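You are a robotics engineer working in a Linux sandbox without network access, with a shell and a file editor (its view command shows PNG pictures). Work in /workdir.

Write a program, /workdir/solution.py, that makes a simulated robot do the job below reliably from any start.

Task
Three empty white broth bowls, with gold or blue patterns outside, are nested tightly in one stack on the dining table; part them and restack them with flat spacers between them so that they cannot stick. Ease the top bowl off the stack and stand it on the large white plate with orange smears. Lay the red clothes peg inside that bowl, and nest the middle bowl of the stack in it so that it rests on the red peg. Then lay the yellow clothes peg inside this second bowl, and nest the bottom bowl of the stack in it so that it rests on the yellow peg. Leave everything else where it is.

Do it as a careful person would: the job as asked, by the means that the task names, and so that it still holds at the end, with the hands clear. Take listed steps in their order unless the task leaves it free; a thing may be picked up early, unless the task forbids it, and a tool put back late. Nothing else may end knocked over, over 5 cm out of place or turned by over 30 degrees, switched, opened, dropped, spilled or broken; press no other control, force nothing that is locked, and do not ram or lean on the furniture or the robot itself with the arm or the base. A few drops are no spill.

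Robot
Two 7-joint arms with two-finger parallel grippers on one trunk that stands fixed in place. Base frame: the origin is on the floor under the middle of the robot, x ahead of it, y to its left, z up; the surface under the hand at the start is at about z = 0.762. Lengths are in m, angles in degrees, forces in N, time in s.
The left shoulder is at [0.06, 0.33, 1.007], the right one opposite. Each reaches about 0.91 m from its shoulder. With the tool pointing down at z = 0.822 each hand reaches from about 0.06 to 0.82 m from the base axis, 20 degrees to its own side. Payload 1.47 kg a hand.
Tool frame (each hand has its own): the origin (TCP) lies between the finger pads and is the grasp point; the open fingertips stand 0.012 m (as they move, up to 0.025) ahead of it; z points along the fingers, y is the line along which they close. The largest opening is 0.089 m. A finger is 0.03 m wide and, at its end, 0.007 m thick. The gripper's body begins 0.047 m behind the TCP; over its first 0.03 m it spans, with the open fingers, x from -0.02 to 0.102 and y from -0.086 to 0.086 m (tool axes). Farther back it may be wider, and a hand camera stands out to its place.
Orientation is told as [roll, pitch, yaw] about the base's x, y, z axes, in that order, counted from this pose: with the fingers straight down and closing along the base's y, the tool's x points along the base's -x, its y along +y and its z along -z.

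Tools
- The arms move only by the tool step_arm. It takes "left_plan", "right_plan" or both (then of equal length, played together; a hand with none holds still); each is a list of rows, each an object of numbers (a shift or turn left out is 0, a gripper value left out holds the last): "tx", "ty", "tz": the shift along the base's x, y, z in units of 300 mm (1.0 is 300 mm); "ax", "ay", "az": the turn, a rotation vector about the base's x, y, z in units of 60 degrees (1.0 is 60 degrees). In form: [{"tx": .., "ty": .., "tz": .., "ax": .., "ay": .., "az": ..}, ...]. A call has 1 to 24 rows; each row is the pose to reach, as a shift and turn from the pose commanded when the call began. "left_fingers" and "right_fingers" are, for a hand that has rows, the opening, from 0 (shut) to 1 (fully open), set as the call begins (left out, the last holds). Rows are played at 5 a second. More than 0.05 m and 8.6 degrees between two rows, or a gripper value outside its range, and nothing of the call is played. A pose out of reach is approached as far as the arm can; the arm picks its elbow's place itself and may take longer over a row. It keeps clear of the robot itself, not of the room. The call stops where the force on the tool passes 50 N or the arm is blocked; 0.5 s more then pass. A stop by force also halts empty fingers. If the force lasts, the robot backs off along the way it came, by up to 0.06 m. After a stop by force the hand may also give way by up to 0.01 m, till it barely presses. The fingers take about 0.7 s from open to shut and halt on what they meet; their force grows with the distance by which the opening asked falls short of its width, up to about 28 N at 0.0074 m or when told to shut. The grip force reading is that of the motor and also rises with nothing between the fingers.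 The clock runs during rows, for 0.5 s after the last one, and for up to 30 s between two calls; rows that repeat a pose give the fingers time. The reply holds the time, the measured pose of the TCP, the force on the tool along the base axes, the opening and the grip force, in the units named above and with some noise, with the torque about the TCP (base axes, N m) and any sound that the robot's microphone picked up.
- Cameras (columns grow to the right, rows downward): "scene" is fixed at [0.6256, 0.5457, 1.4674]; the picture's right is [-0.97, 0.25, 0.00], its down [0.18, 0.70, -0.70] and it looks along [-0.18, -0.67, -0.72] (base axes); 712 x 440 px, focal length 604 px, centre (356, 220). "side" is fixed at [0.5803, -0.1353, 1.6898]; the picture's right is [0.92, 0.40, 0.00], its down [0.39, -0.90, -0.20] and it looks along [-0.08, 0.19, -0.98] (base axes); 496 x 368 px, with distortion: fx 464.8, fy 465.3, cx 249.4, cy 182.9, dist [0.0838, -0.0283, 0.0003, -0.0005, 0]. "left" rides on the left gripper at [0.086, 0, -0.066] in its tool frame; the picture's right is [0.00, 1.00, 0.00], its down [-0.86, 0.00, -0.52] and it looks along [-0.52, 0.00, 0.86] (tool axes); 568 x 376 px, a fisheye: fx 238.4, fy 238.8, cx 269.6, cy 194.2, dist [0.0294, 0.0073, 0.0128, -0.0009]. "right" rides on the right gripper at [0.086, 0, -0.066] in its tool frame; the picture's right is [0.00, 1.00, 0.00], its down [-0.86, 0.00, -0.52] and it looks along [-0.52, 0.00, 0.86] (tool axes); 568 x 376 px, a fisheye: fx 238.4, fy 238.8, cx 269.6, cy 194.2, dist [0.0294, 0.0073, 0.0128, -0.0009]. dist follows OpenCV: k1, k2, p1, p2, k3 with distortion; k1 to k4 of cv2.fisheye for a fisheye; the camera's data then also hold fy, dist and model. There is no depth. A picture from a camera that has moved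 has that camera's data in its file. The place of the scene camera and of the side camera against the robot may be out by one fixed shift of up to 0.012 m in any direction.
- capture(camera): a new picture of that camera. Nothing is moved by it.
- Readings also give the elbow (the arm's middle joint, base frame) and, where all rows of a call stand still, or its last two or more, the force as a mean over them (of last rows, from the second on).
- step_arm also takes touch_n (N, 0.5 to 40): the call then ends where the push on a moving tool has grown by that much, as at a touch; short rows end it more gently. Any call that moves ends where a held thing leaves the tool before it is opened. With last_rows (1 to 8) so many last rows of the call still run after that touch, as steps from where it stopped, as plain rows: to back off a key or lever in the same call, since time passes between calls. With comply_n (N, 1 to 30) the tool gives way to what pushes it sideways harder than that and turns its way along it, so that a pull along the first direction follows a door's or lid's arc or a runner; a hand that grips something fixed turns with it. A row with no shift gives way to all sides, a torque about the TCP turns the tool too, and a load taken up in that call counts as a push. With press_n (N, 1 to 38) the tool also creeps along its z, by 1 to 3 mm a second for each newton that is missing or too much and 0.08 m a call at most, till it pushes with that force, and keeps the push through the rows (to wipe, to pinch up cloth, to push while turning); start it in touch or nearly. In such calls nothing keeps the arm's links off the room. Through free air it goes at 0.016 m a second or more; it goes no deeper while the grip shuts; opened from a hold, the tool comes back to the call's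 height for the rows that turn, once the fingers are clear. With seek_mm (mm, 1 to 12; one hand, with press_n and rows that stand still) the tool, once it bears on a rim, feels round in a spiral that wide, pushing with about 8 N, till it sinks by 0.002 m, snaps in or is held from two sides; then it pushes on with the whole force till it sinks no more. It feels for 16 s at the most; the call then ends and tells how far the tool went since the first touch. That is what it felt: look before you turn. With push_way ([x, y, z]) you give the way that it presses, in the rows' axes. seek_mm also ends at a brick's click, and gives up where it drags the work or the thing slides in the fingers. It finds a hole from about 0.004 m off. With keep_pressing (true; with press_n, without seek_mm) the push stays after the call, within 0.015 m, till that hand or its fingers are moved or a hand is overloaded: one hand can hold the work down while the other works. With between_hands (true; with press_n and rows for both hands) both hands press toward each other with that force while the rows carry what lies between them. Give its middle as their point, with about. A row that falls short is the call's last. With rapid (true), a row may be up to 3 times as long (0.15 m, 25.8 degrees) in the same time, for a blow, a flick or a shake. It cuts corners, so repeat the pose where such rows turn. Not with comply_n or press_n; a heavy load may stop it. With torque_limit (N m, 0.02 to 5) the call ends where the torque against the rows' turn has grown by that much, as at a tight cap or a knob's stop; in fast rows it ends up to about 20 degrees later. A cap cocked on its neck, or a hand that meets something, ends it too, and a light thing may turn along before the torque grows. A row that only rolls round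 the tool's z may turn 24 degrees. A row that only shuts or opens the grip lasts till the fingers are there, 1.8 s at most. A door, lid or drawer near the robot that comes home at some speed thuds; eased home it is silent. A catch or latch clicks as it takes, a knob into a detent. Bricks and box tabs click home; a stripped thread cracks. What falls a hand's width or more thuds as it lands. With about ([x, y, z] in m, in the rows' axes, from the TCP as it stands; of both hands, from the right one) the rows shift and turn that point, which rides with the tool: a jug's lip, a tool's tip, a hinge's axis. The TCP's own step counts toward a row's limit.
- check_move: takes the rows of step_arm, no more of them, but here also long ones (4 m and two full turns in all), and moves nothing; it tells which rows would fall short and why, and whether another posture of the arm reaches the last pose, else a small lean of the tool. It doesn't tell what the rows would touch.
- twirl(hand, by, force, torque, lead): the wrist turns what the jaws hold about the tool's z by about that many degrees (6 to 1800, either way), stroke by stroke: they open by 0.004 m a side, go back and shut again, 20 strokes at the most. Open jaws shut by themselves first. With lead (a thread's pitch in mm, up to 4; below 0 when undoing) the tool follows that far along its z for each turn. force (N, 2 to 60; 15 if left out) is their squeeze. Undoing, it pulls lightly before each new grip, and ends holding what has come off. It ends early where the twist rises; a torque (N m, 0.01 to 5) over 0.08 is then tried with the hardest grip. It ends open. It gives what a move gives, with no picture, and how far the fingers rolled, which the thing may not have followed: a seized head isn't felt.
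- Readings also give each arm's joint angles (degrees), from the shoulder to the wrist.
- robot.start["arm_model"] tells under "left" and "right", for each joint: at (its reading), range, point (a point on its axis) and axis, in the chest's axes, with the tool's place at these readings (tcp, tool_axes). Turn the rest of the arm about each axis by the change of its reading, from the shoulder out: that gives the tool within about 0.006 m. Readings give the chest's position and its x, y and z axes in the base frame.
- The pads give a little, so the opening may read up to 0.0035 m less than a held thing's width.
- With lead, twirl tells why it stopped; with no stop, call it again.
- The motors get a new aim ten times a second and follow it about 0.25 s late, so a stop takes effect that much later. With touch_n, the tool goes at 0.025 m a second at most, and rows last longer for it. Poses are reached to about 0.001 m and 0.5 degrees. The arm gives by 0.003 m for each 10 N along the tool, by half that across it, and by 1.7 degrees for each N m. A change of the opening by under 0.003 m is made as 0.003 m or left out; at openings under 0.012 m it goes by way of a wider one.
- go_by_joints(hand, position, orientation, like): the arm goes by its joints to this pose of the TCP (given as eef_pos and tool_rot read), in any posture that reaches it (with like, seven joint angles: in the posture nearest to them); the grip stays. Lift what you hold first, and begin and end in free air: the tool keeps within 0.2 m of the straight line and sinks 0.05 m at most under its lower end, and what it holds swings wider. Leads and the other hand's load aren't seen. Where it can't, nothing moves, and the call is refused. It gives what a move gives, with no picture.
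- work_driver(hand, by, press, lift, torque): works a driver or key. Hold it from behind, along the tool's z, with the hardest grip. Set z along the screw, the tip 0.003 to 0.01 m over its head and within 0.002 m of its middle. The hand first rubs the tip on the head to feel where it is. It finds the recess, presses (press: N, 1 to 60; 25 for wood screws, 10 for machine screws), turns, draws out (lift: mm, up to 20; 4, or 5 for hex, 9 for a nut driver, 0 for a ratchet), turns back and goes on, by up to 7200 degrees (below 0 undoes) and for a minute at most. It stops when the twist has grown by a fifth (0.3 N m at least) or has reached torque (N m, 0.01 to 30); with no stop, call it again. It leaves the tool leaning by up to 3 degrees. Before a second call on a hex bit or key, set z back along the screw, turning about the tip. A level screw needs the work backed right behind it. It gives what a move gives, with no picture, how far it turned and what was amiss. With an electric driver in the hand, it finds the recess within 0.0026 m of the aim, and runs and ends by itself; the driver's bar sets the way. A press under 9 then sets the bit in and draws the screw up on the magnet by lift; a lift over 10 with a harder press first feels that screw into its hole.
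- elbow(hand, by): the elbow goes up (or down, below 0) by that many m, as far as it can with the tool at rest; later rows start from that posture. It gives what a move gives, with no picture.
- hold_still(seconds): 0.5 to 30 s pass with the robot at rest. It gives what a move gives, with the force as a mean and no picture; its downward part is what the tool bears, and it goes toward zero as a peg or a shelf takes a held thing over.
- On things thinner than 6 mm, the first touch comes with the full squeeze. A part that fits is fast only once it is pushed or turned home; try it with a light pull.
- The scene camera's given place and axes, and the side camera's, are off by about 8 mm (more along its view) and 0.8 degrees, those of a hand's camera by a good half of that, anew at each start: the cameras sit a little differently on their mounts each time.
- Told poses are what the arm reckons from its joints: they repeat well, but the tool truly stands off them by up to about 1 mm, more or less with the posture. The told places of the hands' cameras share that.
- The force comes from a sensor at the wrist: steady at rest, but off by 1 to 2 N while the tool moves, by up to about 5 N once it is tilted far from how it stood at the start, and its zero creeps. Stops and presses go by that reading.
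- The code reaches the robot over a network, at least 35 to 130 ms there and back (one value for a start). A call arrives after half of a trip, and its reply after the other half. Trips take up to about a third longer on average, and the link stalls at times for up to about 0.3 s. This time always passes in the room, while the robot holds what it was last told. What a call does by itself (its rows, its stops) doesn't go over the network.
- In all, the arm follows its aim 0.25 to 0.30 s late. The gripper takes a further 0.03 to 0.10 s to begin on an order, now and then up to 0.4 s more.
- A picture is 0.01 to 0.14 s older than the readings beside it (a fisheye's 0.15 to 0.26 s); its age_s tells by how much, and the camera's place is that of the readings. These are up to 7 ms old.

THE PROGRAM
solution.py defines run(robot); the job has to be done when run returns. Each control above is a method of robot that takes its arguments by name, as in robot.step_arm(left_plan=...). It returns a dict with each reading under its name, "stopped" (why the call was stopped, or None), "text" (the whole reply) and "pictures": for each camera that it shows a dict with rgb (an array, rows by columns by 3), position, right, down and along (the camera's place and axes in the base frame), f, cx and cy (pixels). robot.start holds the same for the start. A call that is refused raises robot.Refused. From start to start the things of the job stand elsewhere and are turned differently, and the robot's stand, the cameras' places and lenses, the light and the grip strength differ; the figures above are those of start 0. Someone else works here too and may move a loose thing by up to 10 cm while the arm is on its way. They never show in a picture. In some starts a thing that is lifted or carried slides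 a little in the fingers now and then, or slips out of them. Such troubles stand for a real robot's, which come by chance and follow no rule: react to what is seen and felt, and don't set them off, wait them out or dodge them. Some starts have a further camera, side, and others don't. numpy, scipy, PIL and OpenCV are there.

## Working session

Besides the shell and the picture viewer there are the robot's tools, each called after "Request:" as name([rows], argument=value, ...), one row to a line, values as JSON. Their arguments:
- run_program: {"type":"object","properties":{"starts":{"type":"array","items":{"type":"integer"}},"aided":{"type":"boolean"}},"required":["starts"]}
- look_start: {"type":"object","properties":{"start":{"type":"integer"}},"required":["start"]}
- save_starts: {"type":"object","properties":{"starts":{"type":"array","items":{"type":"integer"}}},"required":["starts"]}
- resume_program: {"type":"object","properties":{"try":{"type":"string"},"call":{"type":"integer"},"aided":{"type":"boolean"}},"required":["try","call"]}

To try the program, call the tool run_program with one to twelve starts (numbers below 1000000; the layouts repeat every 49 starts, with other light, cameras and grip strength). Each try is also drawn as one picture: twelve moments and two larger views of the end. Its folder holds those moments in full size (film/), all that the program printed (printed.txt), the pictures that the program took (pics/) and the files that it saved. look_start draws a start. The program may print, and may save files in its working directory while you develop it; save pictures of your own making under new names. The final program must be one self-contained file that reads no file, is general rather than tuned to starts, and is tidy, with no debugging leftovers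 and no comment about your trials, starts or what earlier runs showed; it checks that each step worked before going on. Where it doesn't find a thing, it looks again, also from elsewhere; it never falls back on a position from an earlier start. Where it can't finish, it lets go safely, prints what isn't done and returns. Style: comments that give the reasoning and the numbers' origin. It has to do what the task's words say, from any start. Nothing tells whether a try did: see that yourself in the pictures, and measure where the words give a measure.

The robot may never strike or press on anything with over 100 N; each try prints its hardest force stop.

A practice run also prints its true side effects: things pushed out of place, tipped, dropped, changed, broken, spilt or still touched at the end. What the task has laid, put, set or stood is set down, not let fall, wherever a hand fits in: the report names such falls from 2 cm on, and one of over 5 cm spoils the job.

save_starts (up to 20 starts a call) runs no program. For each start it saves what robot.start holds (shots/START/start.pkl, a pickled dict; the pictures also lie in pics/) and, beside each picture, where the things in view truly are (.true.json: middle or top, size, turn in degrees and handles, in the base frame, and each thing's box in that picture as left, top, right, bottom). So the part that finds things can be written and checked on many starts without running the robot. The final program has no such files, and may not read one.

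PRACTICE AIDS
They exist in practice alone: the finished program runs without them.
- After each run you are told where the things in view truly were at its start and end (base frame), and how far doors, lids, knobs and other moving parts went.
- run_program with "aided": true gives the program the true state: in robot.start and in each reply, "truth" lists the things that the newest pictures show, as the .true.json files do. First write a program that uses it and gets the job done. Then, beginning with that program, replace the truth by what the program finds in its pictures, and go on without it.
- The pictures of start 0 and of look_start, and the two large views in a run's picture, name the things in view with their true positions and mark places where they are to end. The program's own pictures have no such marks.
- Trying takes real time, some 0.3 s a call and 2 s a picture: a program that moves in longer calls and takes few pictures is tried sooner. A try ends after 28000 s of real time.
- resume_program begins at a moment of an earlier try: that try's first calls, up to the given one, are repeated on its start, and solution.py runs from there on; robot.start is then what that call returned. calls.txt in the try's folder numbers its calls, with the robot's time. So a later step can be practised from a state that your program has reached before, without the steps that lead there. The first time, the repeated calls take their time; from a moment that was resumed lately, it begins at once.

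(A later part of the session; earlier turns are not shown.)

```bash
cd /workdir && ls -la . src dev && cat src/a_head.py src/b_geom.py
```

```text
.:
total 68
drwxr-xr-x  8 agent agent  4096 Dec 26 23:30 .
drwxr-xr-x 22 root  root   4096 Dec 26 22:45 ..
drwxr-xr-x  2 agent agent  4096 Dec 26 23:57 dev
drwxr-xr-x  2 agent agent  4096 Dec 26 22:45 pics
drwxr-xr-x 24 agent agent  4096 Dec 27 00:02 runs
drwxr-xr-x 51 agent agent  4096 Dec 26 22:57 shots
-rw-r--r--  1 agent agent 35754 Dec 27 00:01 solution.py
drwxr-xr-x  2 agent agent  4096 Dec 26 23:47 src
drwxr-xr-x  3 agent agent  4096 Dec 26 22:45 start0

dev:
total 84
drwxr-xr-x 2 agent agent 4096 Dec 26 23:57 .
drwxr-xr-x 8 agent agent 4096 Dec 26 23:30 ..
-rw-r--r-- 1 agent agent 1779 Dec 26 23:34 aid.py
-rw-r--r-- 1 agent agent 3030 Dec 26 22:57 base.py
-rw-r--r-- 1 agent agent  287 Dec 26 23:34 build.py
-rw-r--r-- 1 agent agent 3060 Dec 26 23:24 cal1.py
-rw-r--r-- 1 agent agent 1302 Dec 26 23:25 cal2.py
-rw-r--r-- 1 agent agent  873 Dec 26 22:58 cam.py
-rw-r--r-- 1 agent agent  989 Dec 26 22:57 e1.py
-rw-r--r-- 1 agent agent 1001 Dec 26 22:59 e2.py
-rw-r--r-- 1 agent agent  846 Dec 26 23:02 e3.py
-rw-r--r-- 1 agent agent 4166 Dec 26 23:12 e4.py
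-rw-r--r-- 1 agent agent 1605 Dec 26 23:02 kin.py
-rw-r--r-- 1 agent agent  380 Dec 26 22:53 lib_dev.py
-rw-r--r-- 1 agent agent 4126 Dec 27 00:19 offl.py
-rw-r--r-- 1 agent agent 3853 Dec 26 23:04 reach.py
-rw-r--r-- 1 agent agent 1144 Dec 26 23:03 v3.py
-rw-r--r-- 1 agent agent 1497 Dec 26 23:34 x1.py
-rw-r--r-- 1 agent agent 2810 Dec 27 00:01 x2.py

src:
total 52
drwxr-xr-x 2 agent agent  4096 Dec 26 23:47 .
drwxr-xr-x 8 agent agent  4096 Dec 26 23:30 ..
-rw-r--r-- 1 agent agent  4860 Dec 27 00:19 a_head.py
-rw-r--r-- 1 agent agent 11475 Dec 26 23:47 b_geom.py
-rw-r--r-- 1 agent agent 19267 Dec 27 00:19 d_plan.py
-rw-r--r-- 1 agent agent  2582 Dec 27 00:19 e_drive.py
"""Part three nested bowls and restack them on the plate with a clothes peg between each pair.

Everything is found with the two hand cameras. Each grasp is picked from many
candidates by reach and by clearance from what stands round it, and each step
is checked by sight, grip width and wrist force before the next one begins.
Lengths are in m and forces in N; angles are in radians unless marked.
"""
import heapq
from collections import namedtuple
from dataclasses import dataclass, field, replace
from functools import lru_cache

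import cv2
import numpy as np
from scipy.ndimage import distance_transform_edt, gaussian_filter, map_coordinates
from scipy.optimize import least_squares
from scipy.spatial.transform import Rotation

HANDS = ("left", "right")
UP = np.array([0.0, 0.0, 1.0])
DOWNWARD = np.diag([-1.0, 1.0, -1.0])   # tool axes at roll = pitch = yaw = 0
TABLE = 0.762                           # height of the table top, as given

# Sizes of the things.
BOWL_R, BOWL_H = 0.080, 0.073
BOWL_FLOOR = 0.008                      # inner floor above the foot
BOWL_WALL = ((0.0, 0.004), (0.031, 0.004), (0.042, 0.011), (0.051, 0.020), (0.062, 0.034),
             (0.071, 0.051), (0.0765, 0.069))   # (radius, height) of the wall's middle
BOWL_THICK = 0.008
BOWL_WEIGHT = 2.75
NESTED = 0.011                          # rim to rim, bowl in bowl
SPACED = 0.022                          # rim to rim with a peg between
PLATE_R, PLATE_H, PLATE_FLOOR = 0.100, 0.019, 0.004
MUG_R, MUG_FOOT, MUG_H = 0.042, 0.036, 0.105
MUG_HANDLE = 0.081                      # the handle's reach from the mug's axis
PEG_L, PEG_W, PEG_H = 0.072, 0.014, 0.009
LOW_H = 0.022                           # saucer, platter rim, spoon and remote control

# The gripper.
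JAW_MAX = 0.089
FINGER_HALF, FINGER_THICK = 0.015, 0.0075

# The part of the base frame that is searched and mapped, in square cells.
AREA_X, AREA_Y, CELL = (0.20, 1.04), (-0.50, 0.56), 0.002


FAR = 0.07                              # more than the largest sphere of the arm plus an ample clearance


class Trouble(Exception):
    """A step can't be done, or didn't work."""


def unit(v):
    v = np.asarray(v, float)
    return v / np.maximum(np.linalg.norm(v, axis=-1, keepdims=True), 1e-12)


def level(angle):
    """The horizontal unit vector with that heading."""
    angle = np.asarray(angle, float)
    return np.stack([np.cos(angle), np.sin(angle), np.zeros_like(angle)], -1)


def turn(vector):
    return Rotation.from_rotvec(vector).as_matrix()


def turn_between(start, end):
    """The rotation vector, in base axes, that takes the axes `start` to the axes `end`."""
    return Rotation.from_matrix(end @ np.swapaxes(start, -1, -2)).as_rotvec()


def swing(a, b):
    """The smallest rotation that takes the unit vector a to the unit vector b."""
    axis = np.cross(a, b)
    return turn(unit(axis) * np.arctan2(np.linalg.norm(axis), a @ b))


def tool_axes(heading, lean=0.0, roll=0.0):
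    """Tool axes with the camera on the `heading` side, the fingers leaning toward that side
    by `lean`, and rolled about the tool's x by `roll`."""
    angles = np.stack(np.broadcast_arrays(np.asarray(heading) + np.pi, lean, roll), -1)
    return Rotation.from_euler("ZYX", angles).as_matrix() @ DOWNWARD


def combinations(*values):
    return [g.ravel() for g in np.meshgrid(*values, indexing="ij")]


def gap(a, b):
    """Horizontal distance."""
    return np.linalg.norm(np.asarray(a)[..., :2] - np.asarray(b)[..., :2], axis=-1)


def area_points(z):
    x, y = np.meshgrid(np.arange(*AREA_X, CELL), np.arange(*AREA_Y, CELL), indexing="ij")
    return np.stack([x, y, np.full_like(x, z)], -1)


def area_value(grid, points):
    i = np.rint((points[..., 0] - AREA_X[0]) / CELL).astype(int)
    j = np.rint((points[..., 1] - AREA_Y[0]) / CELL).astype(int)
    return grid[np.clip(i, 0, grid.shape[0] - 1), np.clip(j, 0, grid.shape[1] - 1)]


@dataclass
class Ring:
    """The rim of a bowl, of the plate or of the mug."""
    centre: np.ndarray
    axis: np.ndarray = field(default_factory=UP.copy)

    @property
    def tilt(self):
        return np.arccos(np.clip(self.axis[2], -1, 1))

    def outward(self, angle):
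        return level(angle) @ swing(UP, self.axis).T

    def raised(self, height):
        return Ring(self.centre + height * self.axis, self.axis)


Peg = namedtuple("Peg", "centre heading")
Pose = namedtuple("Pose", "at axes")


def between(start, end, step):
    """Evenly spaced poses after `start` up to `end`; a row may turn by 8.6 degrees at most."""
    rotation = turn_between(start.axes, end.axes)
    count = max(np.linalg.norm(end.at - start.at) / step, np.linalg.norm(rotation) / np.radians(7), 1)
    return [Pose(start.at + share * (end.at - start.at), turn(share * rotation) @ start.axes)
            for share in np.linspace(0, 1, int(np.ceil(count)) + 1)[1:]]


# ---------------------------------------------------------------- the arms and what they may hit

class Arm:
    """Kinematics of one arm from the robot's own model, for many postures at once."""

    def __init__(self, start, hand):
        model = start["arm_model"][hand]
        chest = np.array(start["chest axes"], float).T
        origin = np.array(start["chest position"], float)
        self.zero = np.radians(model["at"])
        self.low, self.high = np.radians(model["range"]).T
        self.points = np.array(model["point"]) @ chest.T + origin
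        self.axes = unit(np.array(model["axis"]) @ chest.T)
        self.tcp = chest @ np.array(model["tcp"]) + origin
        self.tool = Rotation.from_matrix(chest @ np.array(model["tool_axes"]).T).as_matrix()
        self.shoulder = self.points[1]

    def forward(self, joints):
        """The TCP, the tool axes, and a point on each joint's axis with its direction."""
        rotation, shift = np.eye(3)[None], np.zeros((len(joints), 3))
        points, axes = [], []
        for j in range(7):
            points.append(rotation @ self.points[j] + shift)
            axes.append(np.broadcast_to(rotation @ self.axes[j], shift.shape))
            rotation = rotation @ turn(np.outer(joints[:, j] - self.zero[j], self.axes[j]))
            shift = points[-1] - rotation @ self.points[j]
        return rotation @ self.tcp + shift, rotation @ self.tool, np.stack(points, 1), np.stack(axes, 1)

    def follow(self, joints, at, axes, rounds=40):
        """Damped least squares from `joints` toward the poses; gives the joints and whether they arrive."""
        margin = np.radians(6)          # the robot picks the elbow itself, so leave it room
        for _ in range(rounds):
            tcp, tool, points, directions = self.forward(joints)
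            error = np.hstack([at - tcp, 0.3 * turn_between(tool, axes)])
            size = np.linalg.norm(error, axis=1)
            if size.max() < 3e-4:
                break
            error *= np.minimum(1, 0.1 / np.maximum(size, 1e-9))[:, None]
            moves = np.concatenate([np.cross(directions, tcp[:, None] - points), 0.3 * directions], 2)
            damping = (1e-4 + 0.05 * np.minimum(size, 0.1))[:, None, None] * np.eye(6)
            step = moves @ np.linalg.solve(moves.transpose(0, 2, 1) @ moves + damping, error[..., None])
            joints = np.clip(joints + step[..., 0], self.low + margin, self.high - margin)
        return joints, size < 1e-3

    def solve(self, at, axes):
        """Postures with the elbow up: point the arm at the wrist, then roll the hand into place."""
        wrist = at - 0.25 * axes[:, :, 2] - self.shoulder
        joints = np.tile(np.radians([0.0, 30, 0, 90, 0, 60, 0]), (len(at), 1))
        joints[:, 0] = np.arctan2(wrist[:, 1], wrist[:, 0]) * self.axes[0, 2]
        tool = self.forward(joints)[1]
        tilted = turn(np.cross(tool[:, :, 2], axes[:, :, 2])) @ tool
        _, _, _, directions = self.forward(joints)
        joints[:, 6] = np.sum(turn_between(tilted, axes) * directions[:, 6], 1)
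        return self.follow(joints, at, axes, 60)

    def spare_reach(self, at, axes):
        """How much farther the wrist could go. It lies 0.247 behind the TCP and 0.076 off the
        tool's axis, and at most 0.649 from the shoulder."""
        offset = at - 0.247 * axes[..., 2] - self.shoulder
        along = np.sum(offset * axes[..., 2], -1)
        across = np.sqrt(np.maximum(np.sum(offset ** 2, -1) - along ** 2, 0))
        return 0.649 - np.hypot(along, across - 0.076)

    def spheres(self, joints):
        """Spheres that cover the forearm and the wrist."""
        _, tool, points, axes = self.forward(joints)
        wrist, housing = points[:, 4], points[:, 6] - 0.097 * tool[:, :, 2]
        fore = axes[:, 4] * np.sign(np.sum(axes[:, 4] * (points[:, 3] - wrist), 1))[:, None]
        centres = [wrist + d * fore for d in np.arange(0, 0.35, 0.04)]
        centres += [wrist + d * fore + side * axes[:, 5] for d in (0, 0.04, 0.08) for side in (-0.035, 0.035)]
        centres += [(wrist + housing) / 2, (wrist + housing) / 2 + 0.025 * tool[:, :, 2], housing, points[:, 3]]
        return np.stack(centres, 1), np.full(len(centres), 0.046)


def fingertip(width):
    """How far the fingertips stand ahead of the TCP: the linkage pushes them out as they shut."""
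    return np.interp(width, JAW_MAX * np.array([0, 0.15, 0.3, 0.5, 0.75, 1]),
                     [0.0241, 0.025, 0.0246, 0.0235, 0.0192, 0.012])


@lru_cache(maxsize=None)
def hand_spheres(width):
    """Spheres that cover the hand at that opening, in tool axes: centres, radii, is part of a finger."""
    def block(x, y, z, radius, finger=False):
        lines = [np.linspace(a + radius, b - radius, int(np.ceil((b - a - 2 * radius) / (1.3 * radius))) + 1)
                 if b - a > 2 * radius else np.array([(a + b) / 2]) for a, b in (x, y, z)]
        return [(*c, 1.15 * radius, finger) for c in zip(*combinations(*lines))]

    inner, tip, knuckle = width / 2, fingertip(width), 0.055 + 0.35 * width
    side = block((-FINGER_HALF, FINGER_HALF), (inner, inner + FINGER_THICK), (tip - 0.024, tip), 0.00375, True)
    side += block((-FINGER_HALF, FINGER_HALF), (inner, inner + 0.015), (tip - 0.060, tip - 0.020), 0.0075, True)
    for share in np.linspace(0, 1, 6):  # the link from the finger's root out to the knuckle
        side.append((0, (1 - share) * (inner + 0.018) + share * (knuckle - 0.010),
                     (1 - share) * (tip - 0.047) - share * 0.052, 0.011, False))
    side += block((-0.009, 0.009), (knuckle - 0.018, knuckle), (-0.087, -0.045), 0.009)
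    parts = side + [(x, -y, *rest) for x, y, *rest in side]
    for back in np.arange(0.061, 0.145, 0.013):     # the body widens toward the flange
        half = np.interp(back, [0.047, 0.15], [0.023, 0.0375])
        parts += block((-half, half), (-0.05, 0.05), (-back, -back), 0.0135)
    parts += block((-0.056, -0.030), (-0.018, 0.018), (-0.123, -0.085), 0.012)  # box opposite the camera
    parts += block((0.070, 0.110), (-0.016, 0.016), (-0.105, -0.050), 0.016)    # camera
    parts += block((0.030, 0.080), (0, 0), (-0.135, -0.090), 0.012)             # its bracket
    parts += [(0, 0, -back, 0.040, False) for back in np.arange(0.165, 0.24, 0.018)]
    parts.append((0, 0.042, -0.17, 0.014, False))                               # cable plug
    parts = np.array(parts, float)
    return parts[:, :3], parts[:, 3], parts[:, 4] > 0


@lru_cache(maxsize=None)
def bowl_distances():
    """Distance from a bowl's wall by radius and by height above its foot less 0.05, in 1 mm cells."""
    wall = np.ones((200, 200), np.uint8)
    line = np.rint((np.array(BOWL_WALL)[:, ::-1] + [0.05, 0]) * 1000).astype(np.int32)
    cv2.polylines(wall, [line], False, 0)
    return distance_transform_edt(wall) / 1000 - BOWL_THICK / 2


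def bowl_floor(radius):
    """Height of a bowl's inner face above its foot."""
    r, h = np.array(BOWL_WALL).T
    return np.interp(radius + 0.003, r, h) + BOWL_THICK / 2


def plate_floor(radius):
    """Height of the plate's face above the table: flat in the middle, rising from 0.065 out."""
    return np.interp(radius, [0.065, PLATE_R], [PLATE_FLOOR, PLATE_H])


def bowl_spheres(rim):
    """Spheres along the underside of a bowl."""
    out = rim.outward(np.linspace(0, 2 * np.pi, 30, endpoint=False))
    centres = np.vstack([rim.centre + r * out + (h - BOWL_H) * rim.axis for r, h in BOWL_WALL[1:]])
    return centres, np.full(len(centres), BOWL_THICK / 2)


@dataclass
class Scene:
    """What stands on the table."""
    plate: Ring = None
    mug: Ring = None
    handle: float = 0.0                 # heading of the mug's handle
    low: np.ndarray = None              # map of the horizontal distance from the other, low things
    bare: np.ndarray = None             # map of how far the bare table top goes on to all sides
    bowls: tuple = ()

    def distance(self, points):
        """Distance of the points from all but the table top; beyond FAR it is not worked out."""
        shape, points = points.shape[:-1], points.reshape(-1, 3)
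        least = np.full(len(points), FAR)
        x, y, z = np.ascontiguousarray(points.T)

        def near(ring, radius):
            i = np.flatnonzero(z < ring.centre[2] + radius * np.sin(ring.tilt) + FAR)
            i = i[(x[i] - ring.centre[0]) ** 2 + (y[i] - ring.centre[1]) ** 2 < (radius + FAR) ** 2]
            return i, x[i] - ring.centre[0], y[i] - ring.centre[1]

        def solid(i, across, top):
            above = z[i] - top
            inside = np.minimum(np.maximum(across, above), 0)
            least[i] = np.minimum(least[i], np.hypot(np.maximum(across, 0), np.maximum(above, 0)) + inside)

        if self.low is not None:
            i = np.flatnonzero(z < TABLE + LOW_H + FAR)
            solid(i, area_value(self.low, points[i]), TABLE + LOW_H)
        if self.plate is not None:
            i, dx, dy = near(self.plate, PLATE_R)
            solid(i, np.hypot(dx, dy) - PLATE_R, TABLE + plate_floor(np.hypot(dx, dy)))
        if self.mug is not None:        # its handle is 0.012 thick and ends 0.008 under the rim
            i, dx, dy = near(self.mug, MUG_HANDLE)
            solid(i, np.hypot(dx, dy) - np.interp(z[i], [TABLE, TABLE + MUG_H], [MUG_FOOT, MUG_R]), TABLE + MUG_H)
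            cos, sin, _ = level(self.handle)
            along = np.clip(dx * cos + dy * sin, 0, MUG_HANDLE - 0.006)
            solid(i, np.hypot(dx - along * cos, dy - along * sin) - 0.006, TABLE + MUG_H - 0.008)
        for rim in self.bowls:
            i, dx, dy = near(rim, BOWL_R + BOWL_H * np.sin(rim.tilt))
            dz = z[i] - rim.centre[2]
            height = dx * rim.axis[0] + dy * rim.axis[1] + dz * rim.axis[2]
            radius = np.sqrt(np.maximum(dx ** 2 + dy ** 2 + dz ** 2 - height ** 2, 0))
            cells = np.rint(1000 * np.array([radius, height + BOWL_H + 0.05])).astype(int)
            least[i] = np.minimum(least[i], bowl_distances()[tuple(np.clip(cells, 0, 199))])
        return least.reshape(shape)

    def clearance(self, centres, radii):
        """Least distance of a set of spheres from everything, the table top included."""
        return (np.minimum(self.distance(centres), centres[..., 2] - TABLE) - radii).min(-1)

    def hand_clearance(self, at, axes, width, floor=TABLE, every=1):
        """Clearance of the hand at each pose. The fingertips may touch the floor that they work on.
        Taking only every so many spheres gives a quick upper bound."""
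        centres, radii, finger = (part[::every] for part in hand_spheres(round(float(width), 3)))
        points = at[:, None] + centres @ axes.transpose(0, 2, 1)
        if floor > TABLE + 0.002:
            points[:, finger, 2] = np.maximum(points[:, finger, 2], floor + 0.025)
        over_table = np.where(finger, np.inf, points[..., 2] - TABLE)
        return (np.minimum(self.distance(points), over_table) - radii).min(1)

    def support(self, point):
        """Height of the surface on which something lying at that place would rest."""
        heights = [TABLE]
        if self.plate is not None and gap(point, self.plate.centre) < PLATE_R:
            heights.append(TABLE + plate_floor(gap(point, self.plate.centre)))
        for rim in self.bowls:
            if gap(point, rim.centre) < BOWL_R - 0.02:
                heights.append(rim.centre[2] - BOWL_H + bowl_floor(gap(point, rim.centre)))
        return max(heights)
```

```bash
cd /workdir && cat src/d_plan.py
```

```text
# ---------------------------------------------------------------- choosing grasps

ROOMY, TIGHT = 0.018, 0.003             # clearance that is ample, and the least that is accepted
HOVER = TABLE + 0.235                   # a TCP this high clears everything, also on go_by_joints' dip
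OWN_SIDE = 0.27                         # an arm may cross the middle by this much; the other waits beyond
DRAG_GRID = 0.015
RIM_OPENING = BOWL_THICK + 0.019
RELEASE = PEG_W + 0.010                 # opening that frees a peg and stays off a bowl's wall
BARE_MARGIN = 0.035
EASY = 6.0                              # a pinch that costs less is not worth improving on
RISES = (0.012, 0.025, 0.04, 0.06, 0.085)


@dataclass
class Plan:
    """A pose at which a hand takes or leaves something, reached from straight above."""
    hand: str
    at: np.ndarray
    axes: np.ndarray
    width: float
    cost: float
    clearance: float
    joints: np.ndarray                  # the posture at the hovering height above it
    point: np.ndarray = None            # where the fingers meet a peg, or where its middle is laid
    hold: tuple = None


# How a peg lies in the fingers: the hand's heading and lean as it took it, and how far ahead
# of the peg's middle it is pinched.
Hold = namedtuple("Hold", "heading lean ahead")


def hovering(at):
    return at * [1, 1, 0] + HOVER * UP


def crowding(clearance):
    """The cost of a clearance: nothing when ample, 1 at 0.013, 9 at the least."""
    return np.where(clearance >= TIGHT, (np.maximum(ROOMY - clearance, 0) / 0.005) ** 2, np.inf)


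class Planner:
    """Rates candidate poses of the hands in a scene. A cost of 1 stands for a mild drawback."""

    def __init__(self, arms, scene):
        self.arms, self.scene = arms, scene

    def rate(self, hand, at, axes, widths, floor=TABLE, slide=np.zeros(3), budget=np.inf):
        """The cost of crowding and of reach for coming down to each pose, sliding on by `slide`
        and going up again; also the clearance and the posture above. What exceeds the budget is dropped."""
        arm, count = self.arms[hand], len(at)
        budget, widths = np.broadcast_to(budget, count), np.broadcast_to(widths, count)
        places = np.linspace(0, 1, 1 + int(np.ceil(np.linalg.norm(slide) / 0.015)))[:, None] * slide
        ends = places[[0, -1]] if len(places) > 1 else places
        reach = np.min([arm.spare_reach(at + end, axes) for end in ends], 0)
        cost = np.where(reach > 0.003, (np.maximum(0.02 - reach, 0) / 0.015) ** 2, np.inf)
        clear, postures = np.full(count, np.inf), np.zeros((count, 7))
        live = np.flatnonzero(cost < budget)
        for offset in [*places, *(end + rise * UP for rise in RISES for end in ends)]:
            for width in np.unique(widths[live]):
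                part = live[widths[live] == width]
                clear[part] = np.minimum(
                    clear[part], self.scene.hand_clearance(at[part] + offset, axes[part], width, floor))
            live = live[cost[live] + crowding(clear[live]) < budget[live]]
        total = np.full(count, np.inf)
        if len(live):
            at, axes = at[live], axes[live]
            joints, reached = arm.solve(at, axes)
            spare, side = np.full(len(live), np.pi), np.sign(arm.shoulder[1])
            for place in [*(at + end for end in ends[::-1]), hovering(at)]:
                joints, there = arm.follow(joints, place, axes)
                centres, radii = arm.spheres(joints)
                reached &= there & (side * centres[..., 1] - radii > -OWN_SIDE).all(1)
                clear[live] = np.minimum(clear[live], self.scene.clearance(centres, radii))
                spare = np.minimum(spare, np.minimum(joints - arm.low, arm.high - joints).min(1))
            reached &= side * at[:, 1] - 0.08 > -OWN_SIDE
            strain = (np.maximum(np.radians(40) - spare, 0) / np.radians(25)) ** 2
            total[live] = np.where(reached, cost[live] + crowding(clear[live]) + strain, np.inf)
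            postures[live] = joints
        return total, clear, postures

    def cheapest(self, hands, at, axes, widths, cost, limit=np.inf, **way):
        """The index and the Plan of the candidate with the least cost under the limit, or None.
        Candidates are rated in the order of their own cost, till that alone rules out the rest."""
        best, widths = None, np.broadcast_to(widths, len(at))
        for hand in hands:
            order = np.argsort(cost, kind="stable")
            order = order[(cost[order] < limit) & (self.arms[hand].spare_reach(at[order], axes[order]) > 0)]
            for first in range(0, len(order), 120):
                batch = order[first:first + 120]
                if cost[batch[0]] >= limit:
                    break
                extra, clear, joints = self.rate(hand, at[batch], axes[batch], widths[batch],
                                                 budget=limit - cost[batch], **way)
                k = np.argmin(cost[batch] + extra)
                i = batch[k]
                if cost[i] + extra[k] < limit:
                    limit = cost[i] + extra[k]
                    best = i, Plan(hand, at[i], axes[i], widths[i], limit, clear[k], joints[k])
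        return best

    def peg_grasp(self, peg, hands=HANDS, limit=np.inf, rough=False):
        """Choose how to pinch a peg. A far peg needs a leaning hand, and one that lies across the
        reach is taken askew: the flat pads turn it square as they shut."""
        every = 2 if rough else 1
        along, skew, lean, flip, slack = combinations(
            np.arange(-0.028, 0.029, 0.007)[::every], np.radians(np.arange(-60, 61, 7.5))[::every],
            np.radians(np.arange(-16, 65, 4))[::every], (0, np.pi), (0.011, 0.006))
        floor = peg.centre[2] - PEG_H / 2
        points = peg.centre + along[:, None] * level(peg.heading)
        at, axes = pinch_poses(points, peg.heading + skew + flip, lean, floor)

        # The opening has to let the part of the pad that reaches down pass the peg on both sides.
        slope = np.maximum(np.abs(np.tan(lean)), 1e-6)
        pad = np.minimum(2 * FINGER_HALF / np.cos(lean), PEG_H * (slope + 1 / slope))
        widths = pad * np.abs(np.tan(skew)) + (PEG_W + 2 * slack) / np.cos(skew)
        widths = 0.004 * np.ceil(widths / 0.004 - 0.1)

        # A lean beyond about 30 degrees, or less with the peg held at its near end, won't go into a bowl.
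        fits = np.degrees(np.abs(lean)) <= 30 + 500 * along * np.cos(flip) * np.sign(lean)
        cost = ((lean / np.radians(50)) ** 2 + (skew / np.radians(40)) ** 2 + (along / 0.024) ** 2
                + 0.8 * (slack < 0.01) + 1.0 * ~fits)

        # Taken askew near its end, a peg would be squeezed out from between the pads.
        cost[(np.abs(along) + 0.022 * np.abs(np.sin(skew)) > 0.03) | (widths > JAW_MAX)] = np.inf

        # Turning square, the peg's ends must not be forced against anything.
        if floor < TABLE + 0.002:
            for share, end in zip(*combinations((0.5, 1), (-PEG_L / 2, PEG_L / 2))):
                ends = points + (end - along)[:, None] * level(peg.heading + share * skew)
                cost[(skew != 0) & (self.scene.distance(ends) < PEG_W / 2)] += 4

        found = self.cheapest(hands, at, axes, widths, cost, limit, floor=floor)
        if not found:
            return None
        i, plan = found
        plan.point, plan.hold = points[i], Hold(peg.heading + skew[i] + flip[i], lean[i], along[i] * np.cos(flip[i]))
        plan.dbg = (along[i], np.degrees(skew[i]), np.degrees(lean[i]), flip[i], slack[i], fits[i])
        return plan

    def peg_drag(self, peg, limit=np.inf):
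        """Find how to slide a peg under a fingertip to where it can be pinched: one finger needs
        far less room than two, and the hand may be rolled any way. The peg's way is searched on a
        grid. Gives the Plan for the first stretch that one pose of the hand can do, and its slide."""
        along, heading, lean, spin, widths = combinations(
            (-0.027, -0.014, 0, 0.014, 0.027), np.radians(np.arange(-180, 180, 7.5)),
            np.radians(np.arange(4, 69, 4)), np.radians(np.arange(-120, 121, 20)), (0, 0.05, JAW_MAX))
        hand = min(HANDS, key=lambda name: gap(self.arms[name].shoulder, peg.centre))
        arm = self.arms[hand]
        axes = tool_axes(heading, lean) @ turn(np.outer(spin, UP))
        points = peg.centre + PEG_H / 2 * UP + along[:, None] * level(peg.heading)
        at = points - lowest_tip(axes, widths)
        own = 0.3 * (lean / np.radians(35)) ** 2 + 0.3 * (along / 0.027) ** 2 + 0.2 * (widths > 0)
        outward = level(heading) @ (peg.centre - arm.shoulder) > 0
        one_finger = (widths == 0) | (np.abs(axes[:, 2, 1]) * widths > 0.012)
        line = np.linspace(-0.5, 0.5, 7)[:, None] * PEG_L * level(peg.heading)
        room = min(self.scene.distance(peg.centre + line).min(), 0.014)

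        def slide_to(node):
            return DRAG_GRID * np.array([*node, 0])

        @lru_cache(maxsize=None)
        def holds(node):
            """The cost of each pose of the hand with the peg at that node."""
            there, centre = at + slide_to(node), peg.centre + slide_to(node)
            cost = np.full(len(at), np.inf, np.float32)
            if node != (0, 0) and (self.scene.distance(centre + line).min() < room
                                   or area_value(self.scene.bare, centre + line).min() < 0.003):
                return cost
            live = np.flatnonzero(outward & one_finger)
            live = live[arm.spare_reach(there[live], axes[live]) > 0.004]
            for width in np.unique(widths[live]):
                part = live[widths[live] == width]
                for every in (23, 5, 1):
                    clear = self.scene.hand_clearance(there[part], axes[part], width, every=every)
                    total = own[part] + crowding(clear)
                    keep = np.argsort(total, kind="stable")[:min(np.isfinite(total).sum(), 400 * every)]
                    part, total = part[keep], total[keep]
                cost[part] = total
            return cost

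        # Dijkstra's search; a step costs its length, more where the hand is crowded.
        best, queue, done = None, [(1.0, [(0, 0)])], set()
        while queue and queue[0][0] < limit and len(done) < 60:
            cost, path = heapq.heappop(queue)
            node = path[-1]
            if node in done:
                continue
            done.add(node)
            if len(path) > 1:
                grasp = self.peg_grasp(Peg(peg.centre + slide_to(node), peg.heading), limit=limit - cost, rough=True)
                if grasp:
                    best, limit = path, cost + grasp.cost; self.dbg=(limit,grasp,len(done))
                    if grasp.cost < EASY:
                        break
            for step in zip(*combinations((-1, 0, 1), (-1, 0, 1))):
                after = (node[0] + step[0], node[1] + step[1])
                if after not in done and np.hypot(*after) * DRAG_GRID < 0.17:
                    hold = np.maximum(holds(node), holds(after)).min()
                    if np.isfinite(hold):
                        heapq.heappush(queue, (cost + np.hypot(*step) * (0.3 + 0.15 * hold), path + [after]))
        if best is None:
            return None

        choice = None
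        for count in range(1, len(best)):
            slide = slide_to(best[count])
            cost = np.max([holds(node) for node in best[:count + 1]], 0)
            found = self.cheapest([hand], at, axes, widths, np.where(np.isfinite(cost), own, np.inf), slide=slide)
            if found and (choice is None or found[1].cost < choice[0].cost + 1):
                choice = replace(found[1], point=points[found[0]]), slide
        self.dbg+=(best,)
        return choice

    def peg_drop(self, hand, hold, spots, cost, floor):
        """Choose how to lay the held peg with its middle on one of the spots. The hand may stand
        a little more upright than when it took the peg; one end then touches first."""
        spot, turning, ease = combinations(np.arange(len(spots)), np.radians(np.arange(-180, 180, 10)),
                                           np.radians([0, 6, 12]))
        heading, lean = hold.heading + turning, hold.lean - np.sign(hold.lean) * ease
        points = spots[spot] + hold.ahead * level(heading)
        at, axes = pinch_poses(points, heading, lean, floor)
        at[:, 2] += (PEG_L / 2 - hold.ahead * np.sign(hold.lean)) * np.sin(ease)
        cost = cost(spots[spot], heading) + (turning / np.radians(120)) ** 2 + (ease / np.radians(8)) ** 2
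        found = self.cheapest([hand], at, axes, RELEASE, cost, EASY + 3, floor=floor)
        return found and replace(found[1], point=spots[spot[found[0]]])

    def peg_into(self, hand, hold, rim):
        """Lay the peg in the middle of a bowl, where its ends rest on the rising floor."""
        floor = rim.centre[2] - BOWL_H + bowl_floor(PEG_L / 2)
        spots = np.array([[*rim.centre[:2], floor + PEG_H / 2]])
        return self.peg_drop(hand, hold, spots, lambda spot, heading: 0.0, floor)

    def peg_aside(self, hand, hold, start):
        """Lay the peg on bare table where a more upright hand can take it again."""
        spots = area_points(TABLE + PEG_H / 2)[::8, ::8].reshape(-1, 3)
        spots = spots[(self.scene.distance(spots) > PEG_L / 2 + 0.004)
                      & (area_value(self.scene.bare, spots) > BARE_MARGIN + 0.02)]

        def regrasp(spot, heading):
            cost = np.full(len(spot), np.inf)
            for lean in np.radians([0, 12, 24]):
                at, axes = pinch_poses(spot, heading, lean + 0 * heading, TABLE)
                near = np.flatnonzero(np.max([arm.spare_reach(at, axes) for arm in self.arms.values()], 0) > 0.02)
                clear = self.scene.hand_clearance(at[near], axes[near], PEG_W + 0.022, every=3)
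                cost[near] = np.minimum(cost[near], crowding(clear) + lean)
            return cost + 4 * gap(spot, start)

        return self.peg_drop(hand, hold, spots, regrasp, TABLE) if len(spots) else None

    def bowl_grasp(self, rim, seat, depth):
        """Choose the hand and the place on the rim, such that the bowl can also be set on its seat."""
        angle, flip = combinations(np.radians(np.arange(-180, 180, 15)), (1, -1))
        apart = np.abs((angle[:, None] - angle + np.pi) % (2 * np.pi) - np.pi)
        carry = np.where((flip[:, None] == flip) & (apart < np.radians(61)), (apart / np.radians(60)) ** 2, np.inf)
        best = None
        for hand in HANDS:
            at, axes = rim_poses(rim, angle, flip, depth)
            cost, clear, joints = self.rate(hand, at, axes, RIM_OPENING)
            cost += (self.rate(hand, *rim_poses(seat, angle, flip, depth), RIM_OPENING)[0] + carry).min(1)
            # From its own side the hand leaves the other one a free view.
            cost += 0.5 - 0.5 * np.sin(angle) * np.sign(self.arms[hand].shoulder[1])
            cost += 2 * gap(self.arms[hand].shoulder, rim.centre)
            i = cost.argmin()
            if cost[i] < (best.cost if best else np.inf):
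                best = Plan(hand, at[i], axes[i], RIM_OPENING, cost[i], clear[i], joints[i])
        return best

    def bowl_drop(self, hand, pose, rim, seat):
        """Choose the pose that sets the held bowl level on its seat, however it now hangs in the fingers."""
        turning = np.radians(np.arange(-90, 91, 7.5))
        rotations = turn(np.outer(turning, UP)) @ swing(rim.axis, UP)
        at, axes = seat.centre + rotations @ (pose.at - rim.centre), rotations @ pose.axes
        found = self.cheapest([hand], at, axes, RIM_OPENING, (turning / np.radians(60)) ** 2)
        return found and found[1]

    def route(self, hand, joints, start, end, width, load, step):
        """Poses that carry a load (spheres in tool axes) from above `start` to above `end`: as low as
        is clear, so that it can't fall far, and round the mug, where it would be lost. None if there is no way."""
        arm, options = self.arms[hand], []
        count = len(between(start, end, step)) + 2
        share = (1 - np.cos(np.linspace(0, np.pi, count + 1)))[:, None] / 2
        axes = turn(share * turn_between(start.axes, end.axes)) @ start.axes
        across = unit(np.cross(UP, end.at - start.at))
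        for height, bulge in zip(*combinations(np.arange(max(start.at[2], end.at[2]), HOVER + 0.03, 0.006),
                                               (0, -0.04, 0.04, -0.08, 0.08))):
            at = start.at + share * (end.at - start.at) + np.sin(np.pi * share) * bulge * across
            at[:, 2] = height
            carried = at[:, None] + load[0] @ axes.transpose(0, 2, 1)
            clear = min(self.scene.hand_clearance(at, axes, width).min(), self.scene.clearance(carried, load[1]).min())
            if clear > 0.012 and arm.spare_reach(at, axes).min() > 0.003:
                path = carried.mean(1)
                risk = (area_value(self.scene.bare, path) < 0.02) | (gap(path, self.scene.mug.centre) < MUG_R + 0.025)
                options.append((height + 0.3 * abs(bulge) + 0.4 * risk.mean(), at))
        for _, at in sorted(options, key=lambda option: option[0])[:8]:
            posture = joints[None]
            for pose in zip(at, axes):
                posture, there = arm.follow(posture, pose[0][None], pose[1][None])
                if not there[0] or self.scene.clearance(*arm.spheres(posture))[0] < 0.008:
                    break
            else:
                return [Pose(*pose) for pose in zip(at, axes)]
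        return None


def rim_poses(rim, angle, flip, depth):
    """Poses with the fingers astride a bowl's wall, which slopes in by 20 degrees, `depth` under the rim."""
    out, slope = rim.outward(angle), np.radians(20)
    z = -np.cos(slope) * rim.axis - np.sin(slope) * out
    y = flip[:, None] * (np.cos(slope) * out - np.sin(slope) * rim.axis)
    at = rim.centre + BOWL_WALL[-1][0] * out + (depth - fingertip(BOWL_THICK)) * z
    return at, np.stack([np.cross(y, z), y, z], -1)


def lowest_tip(axes, width):
    """From the TCP to the lowest point of the fingertips: a corner, or the middle of a level edge."""
    outer, tip = width / 2 + FINGER_THICK, fingertip(width)
    corners = np.stack([np.stack([x * FINGER_HALF + 0 * tip, y * outer, tip], -1) for x in (-1, 1) for y in (-1, 1)], -2)
    corners = corners @ np.swapaxes(axes, -1, -2)
    weights = np.exp((corners[..., 2].min(-1, keepdims=True) - corners[..., 2]) / 0.0007)
    return np.sum(corners * weights[..., None], -2) / weights.sum(-1)[..., None]


def pinch_poses(points, heading, lean, floor):
    """Poses at which the pads pinch a peg at `points`, with their lowest corner on the floor.
    Of a leaning pad only a triangle reaches down beside the peg; its centroid is what holds."""
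    axes = tool_axes(heading, lean)
    tip = fingertip(PEG_W)
    inset = np.minimum(FINGER_HALF, PEG_H / 3 / np.maximum(np.abs(np.sin(lean)), 1e-6))
    centroid = np.stack([-np.sign(lean) * (FINGER_HALF - inset), 0 * lean, tip - PEG_H / 3 + 0 * lean], -1)
    at = points - np.einsum("nij,nj->ni", axes, centroid)
    at[:, 2] = floor + tip * np.cos(lean) + FINGER_HALF * np.abs(np.sin(lean))
    return at, axes
```

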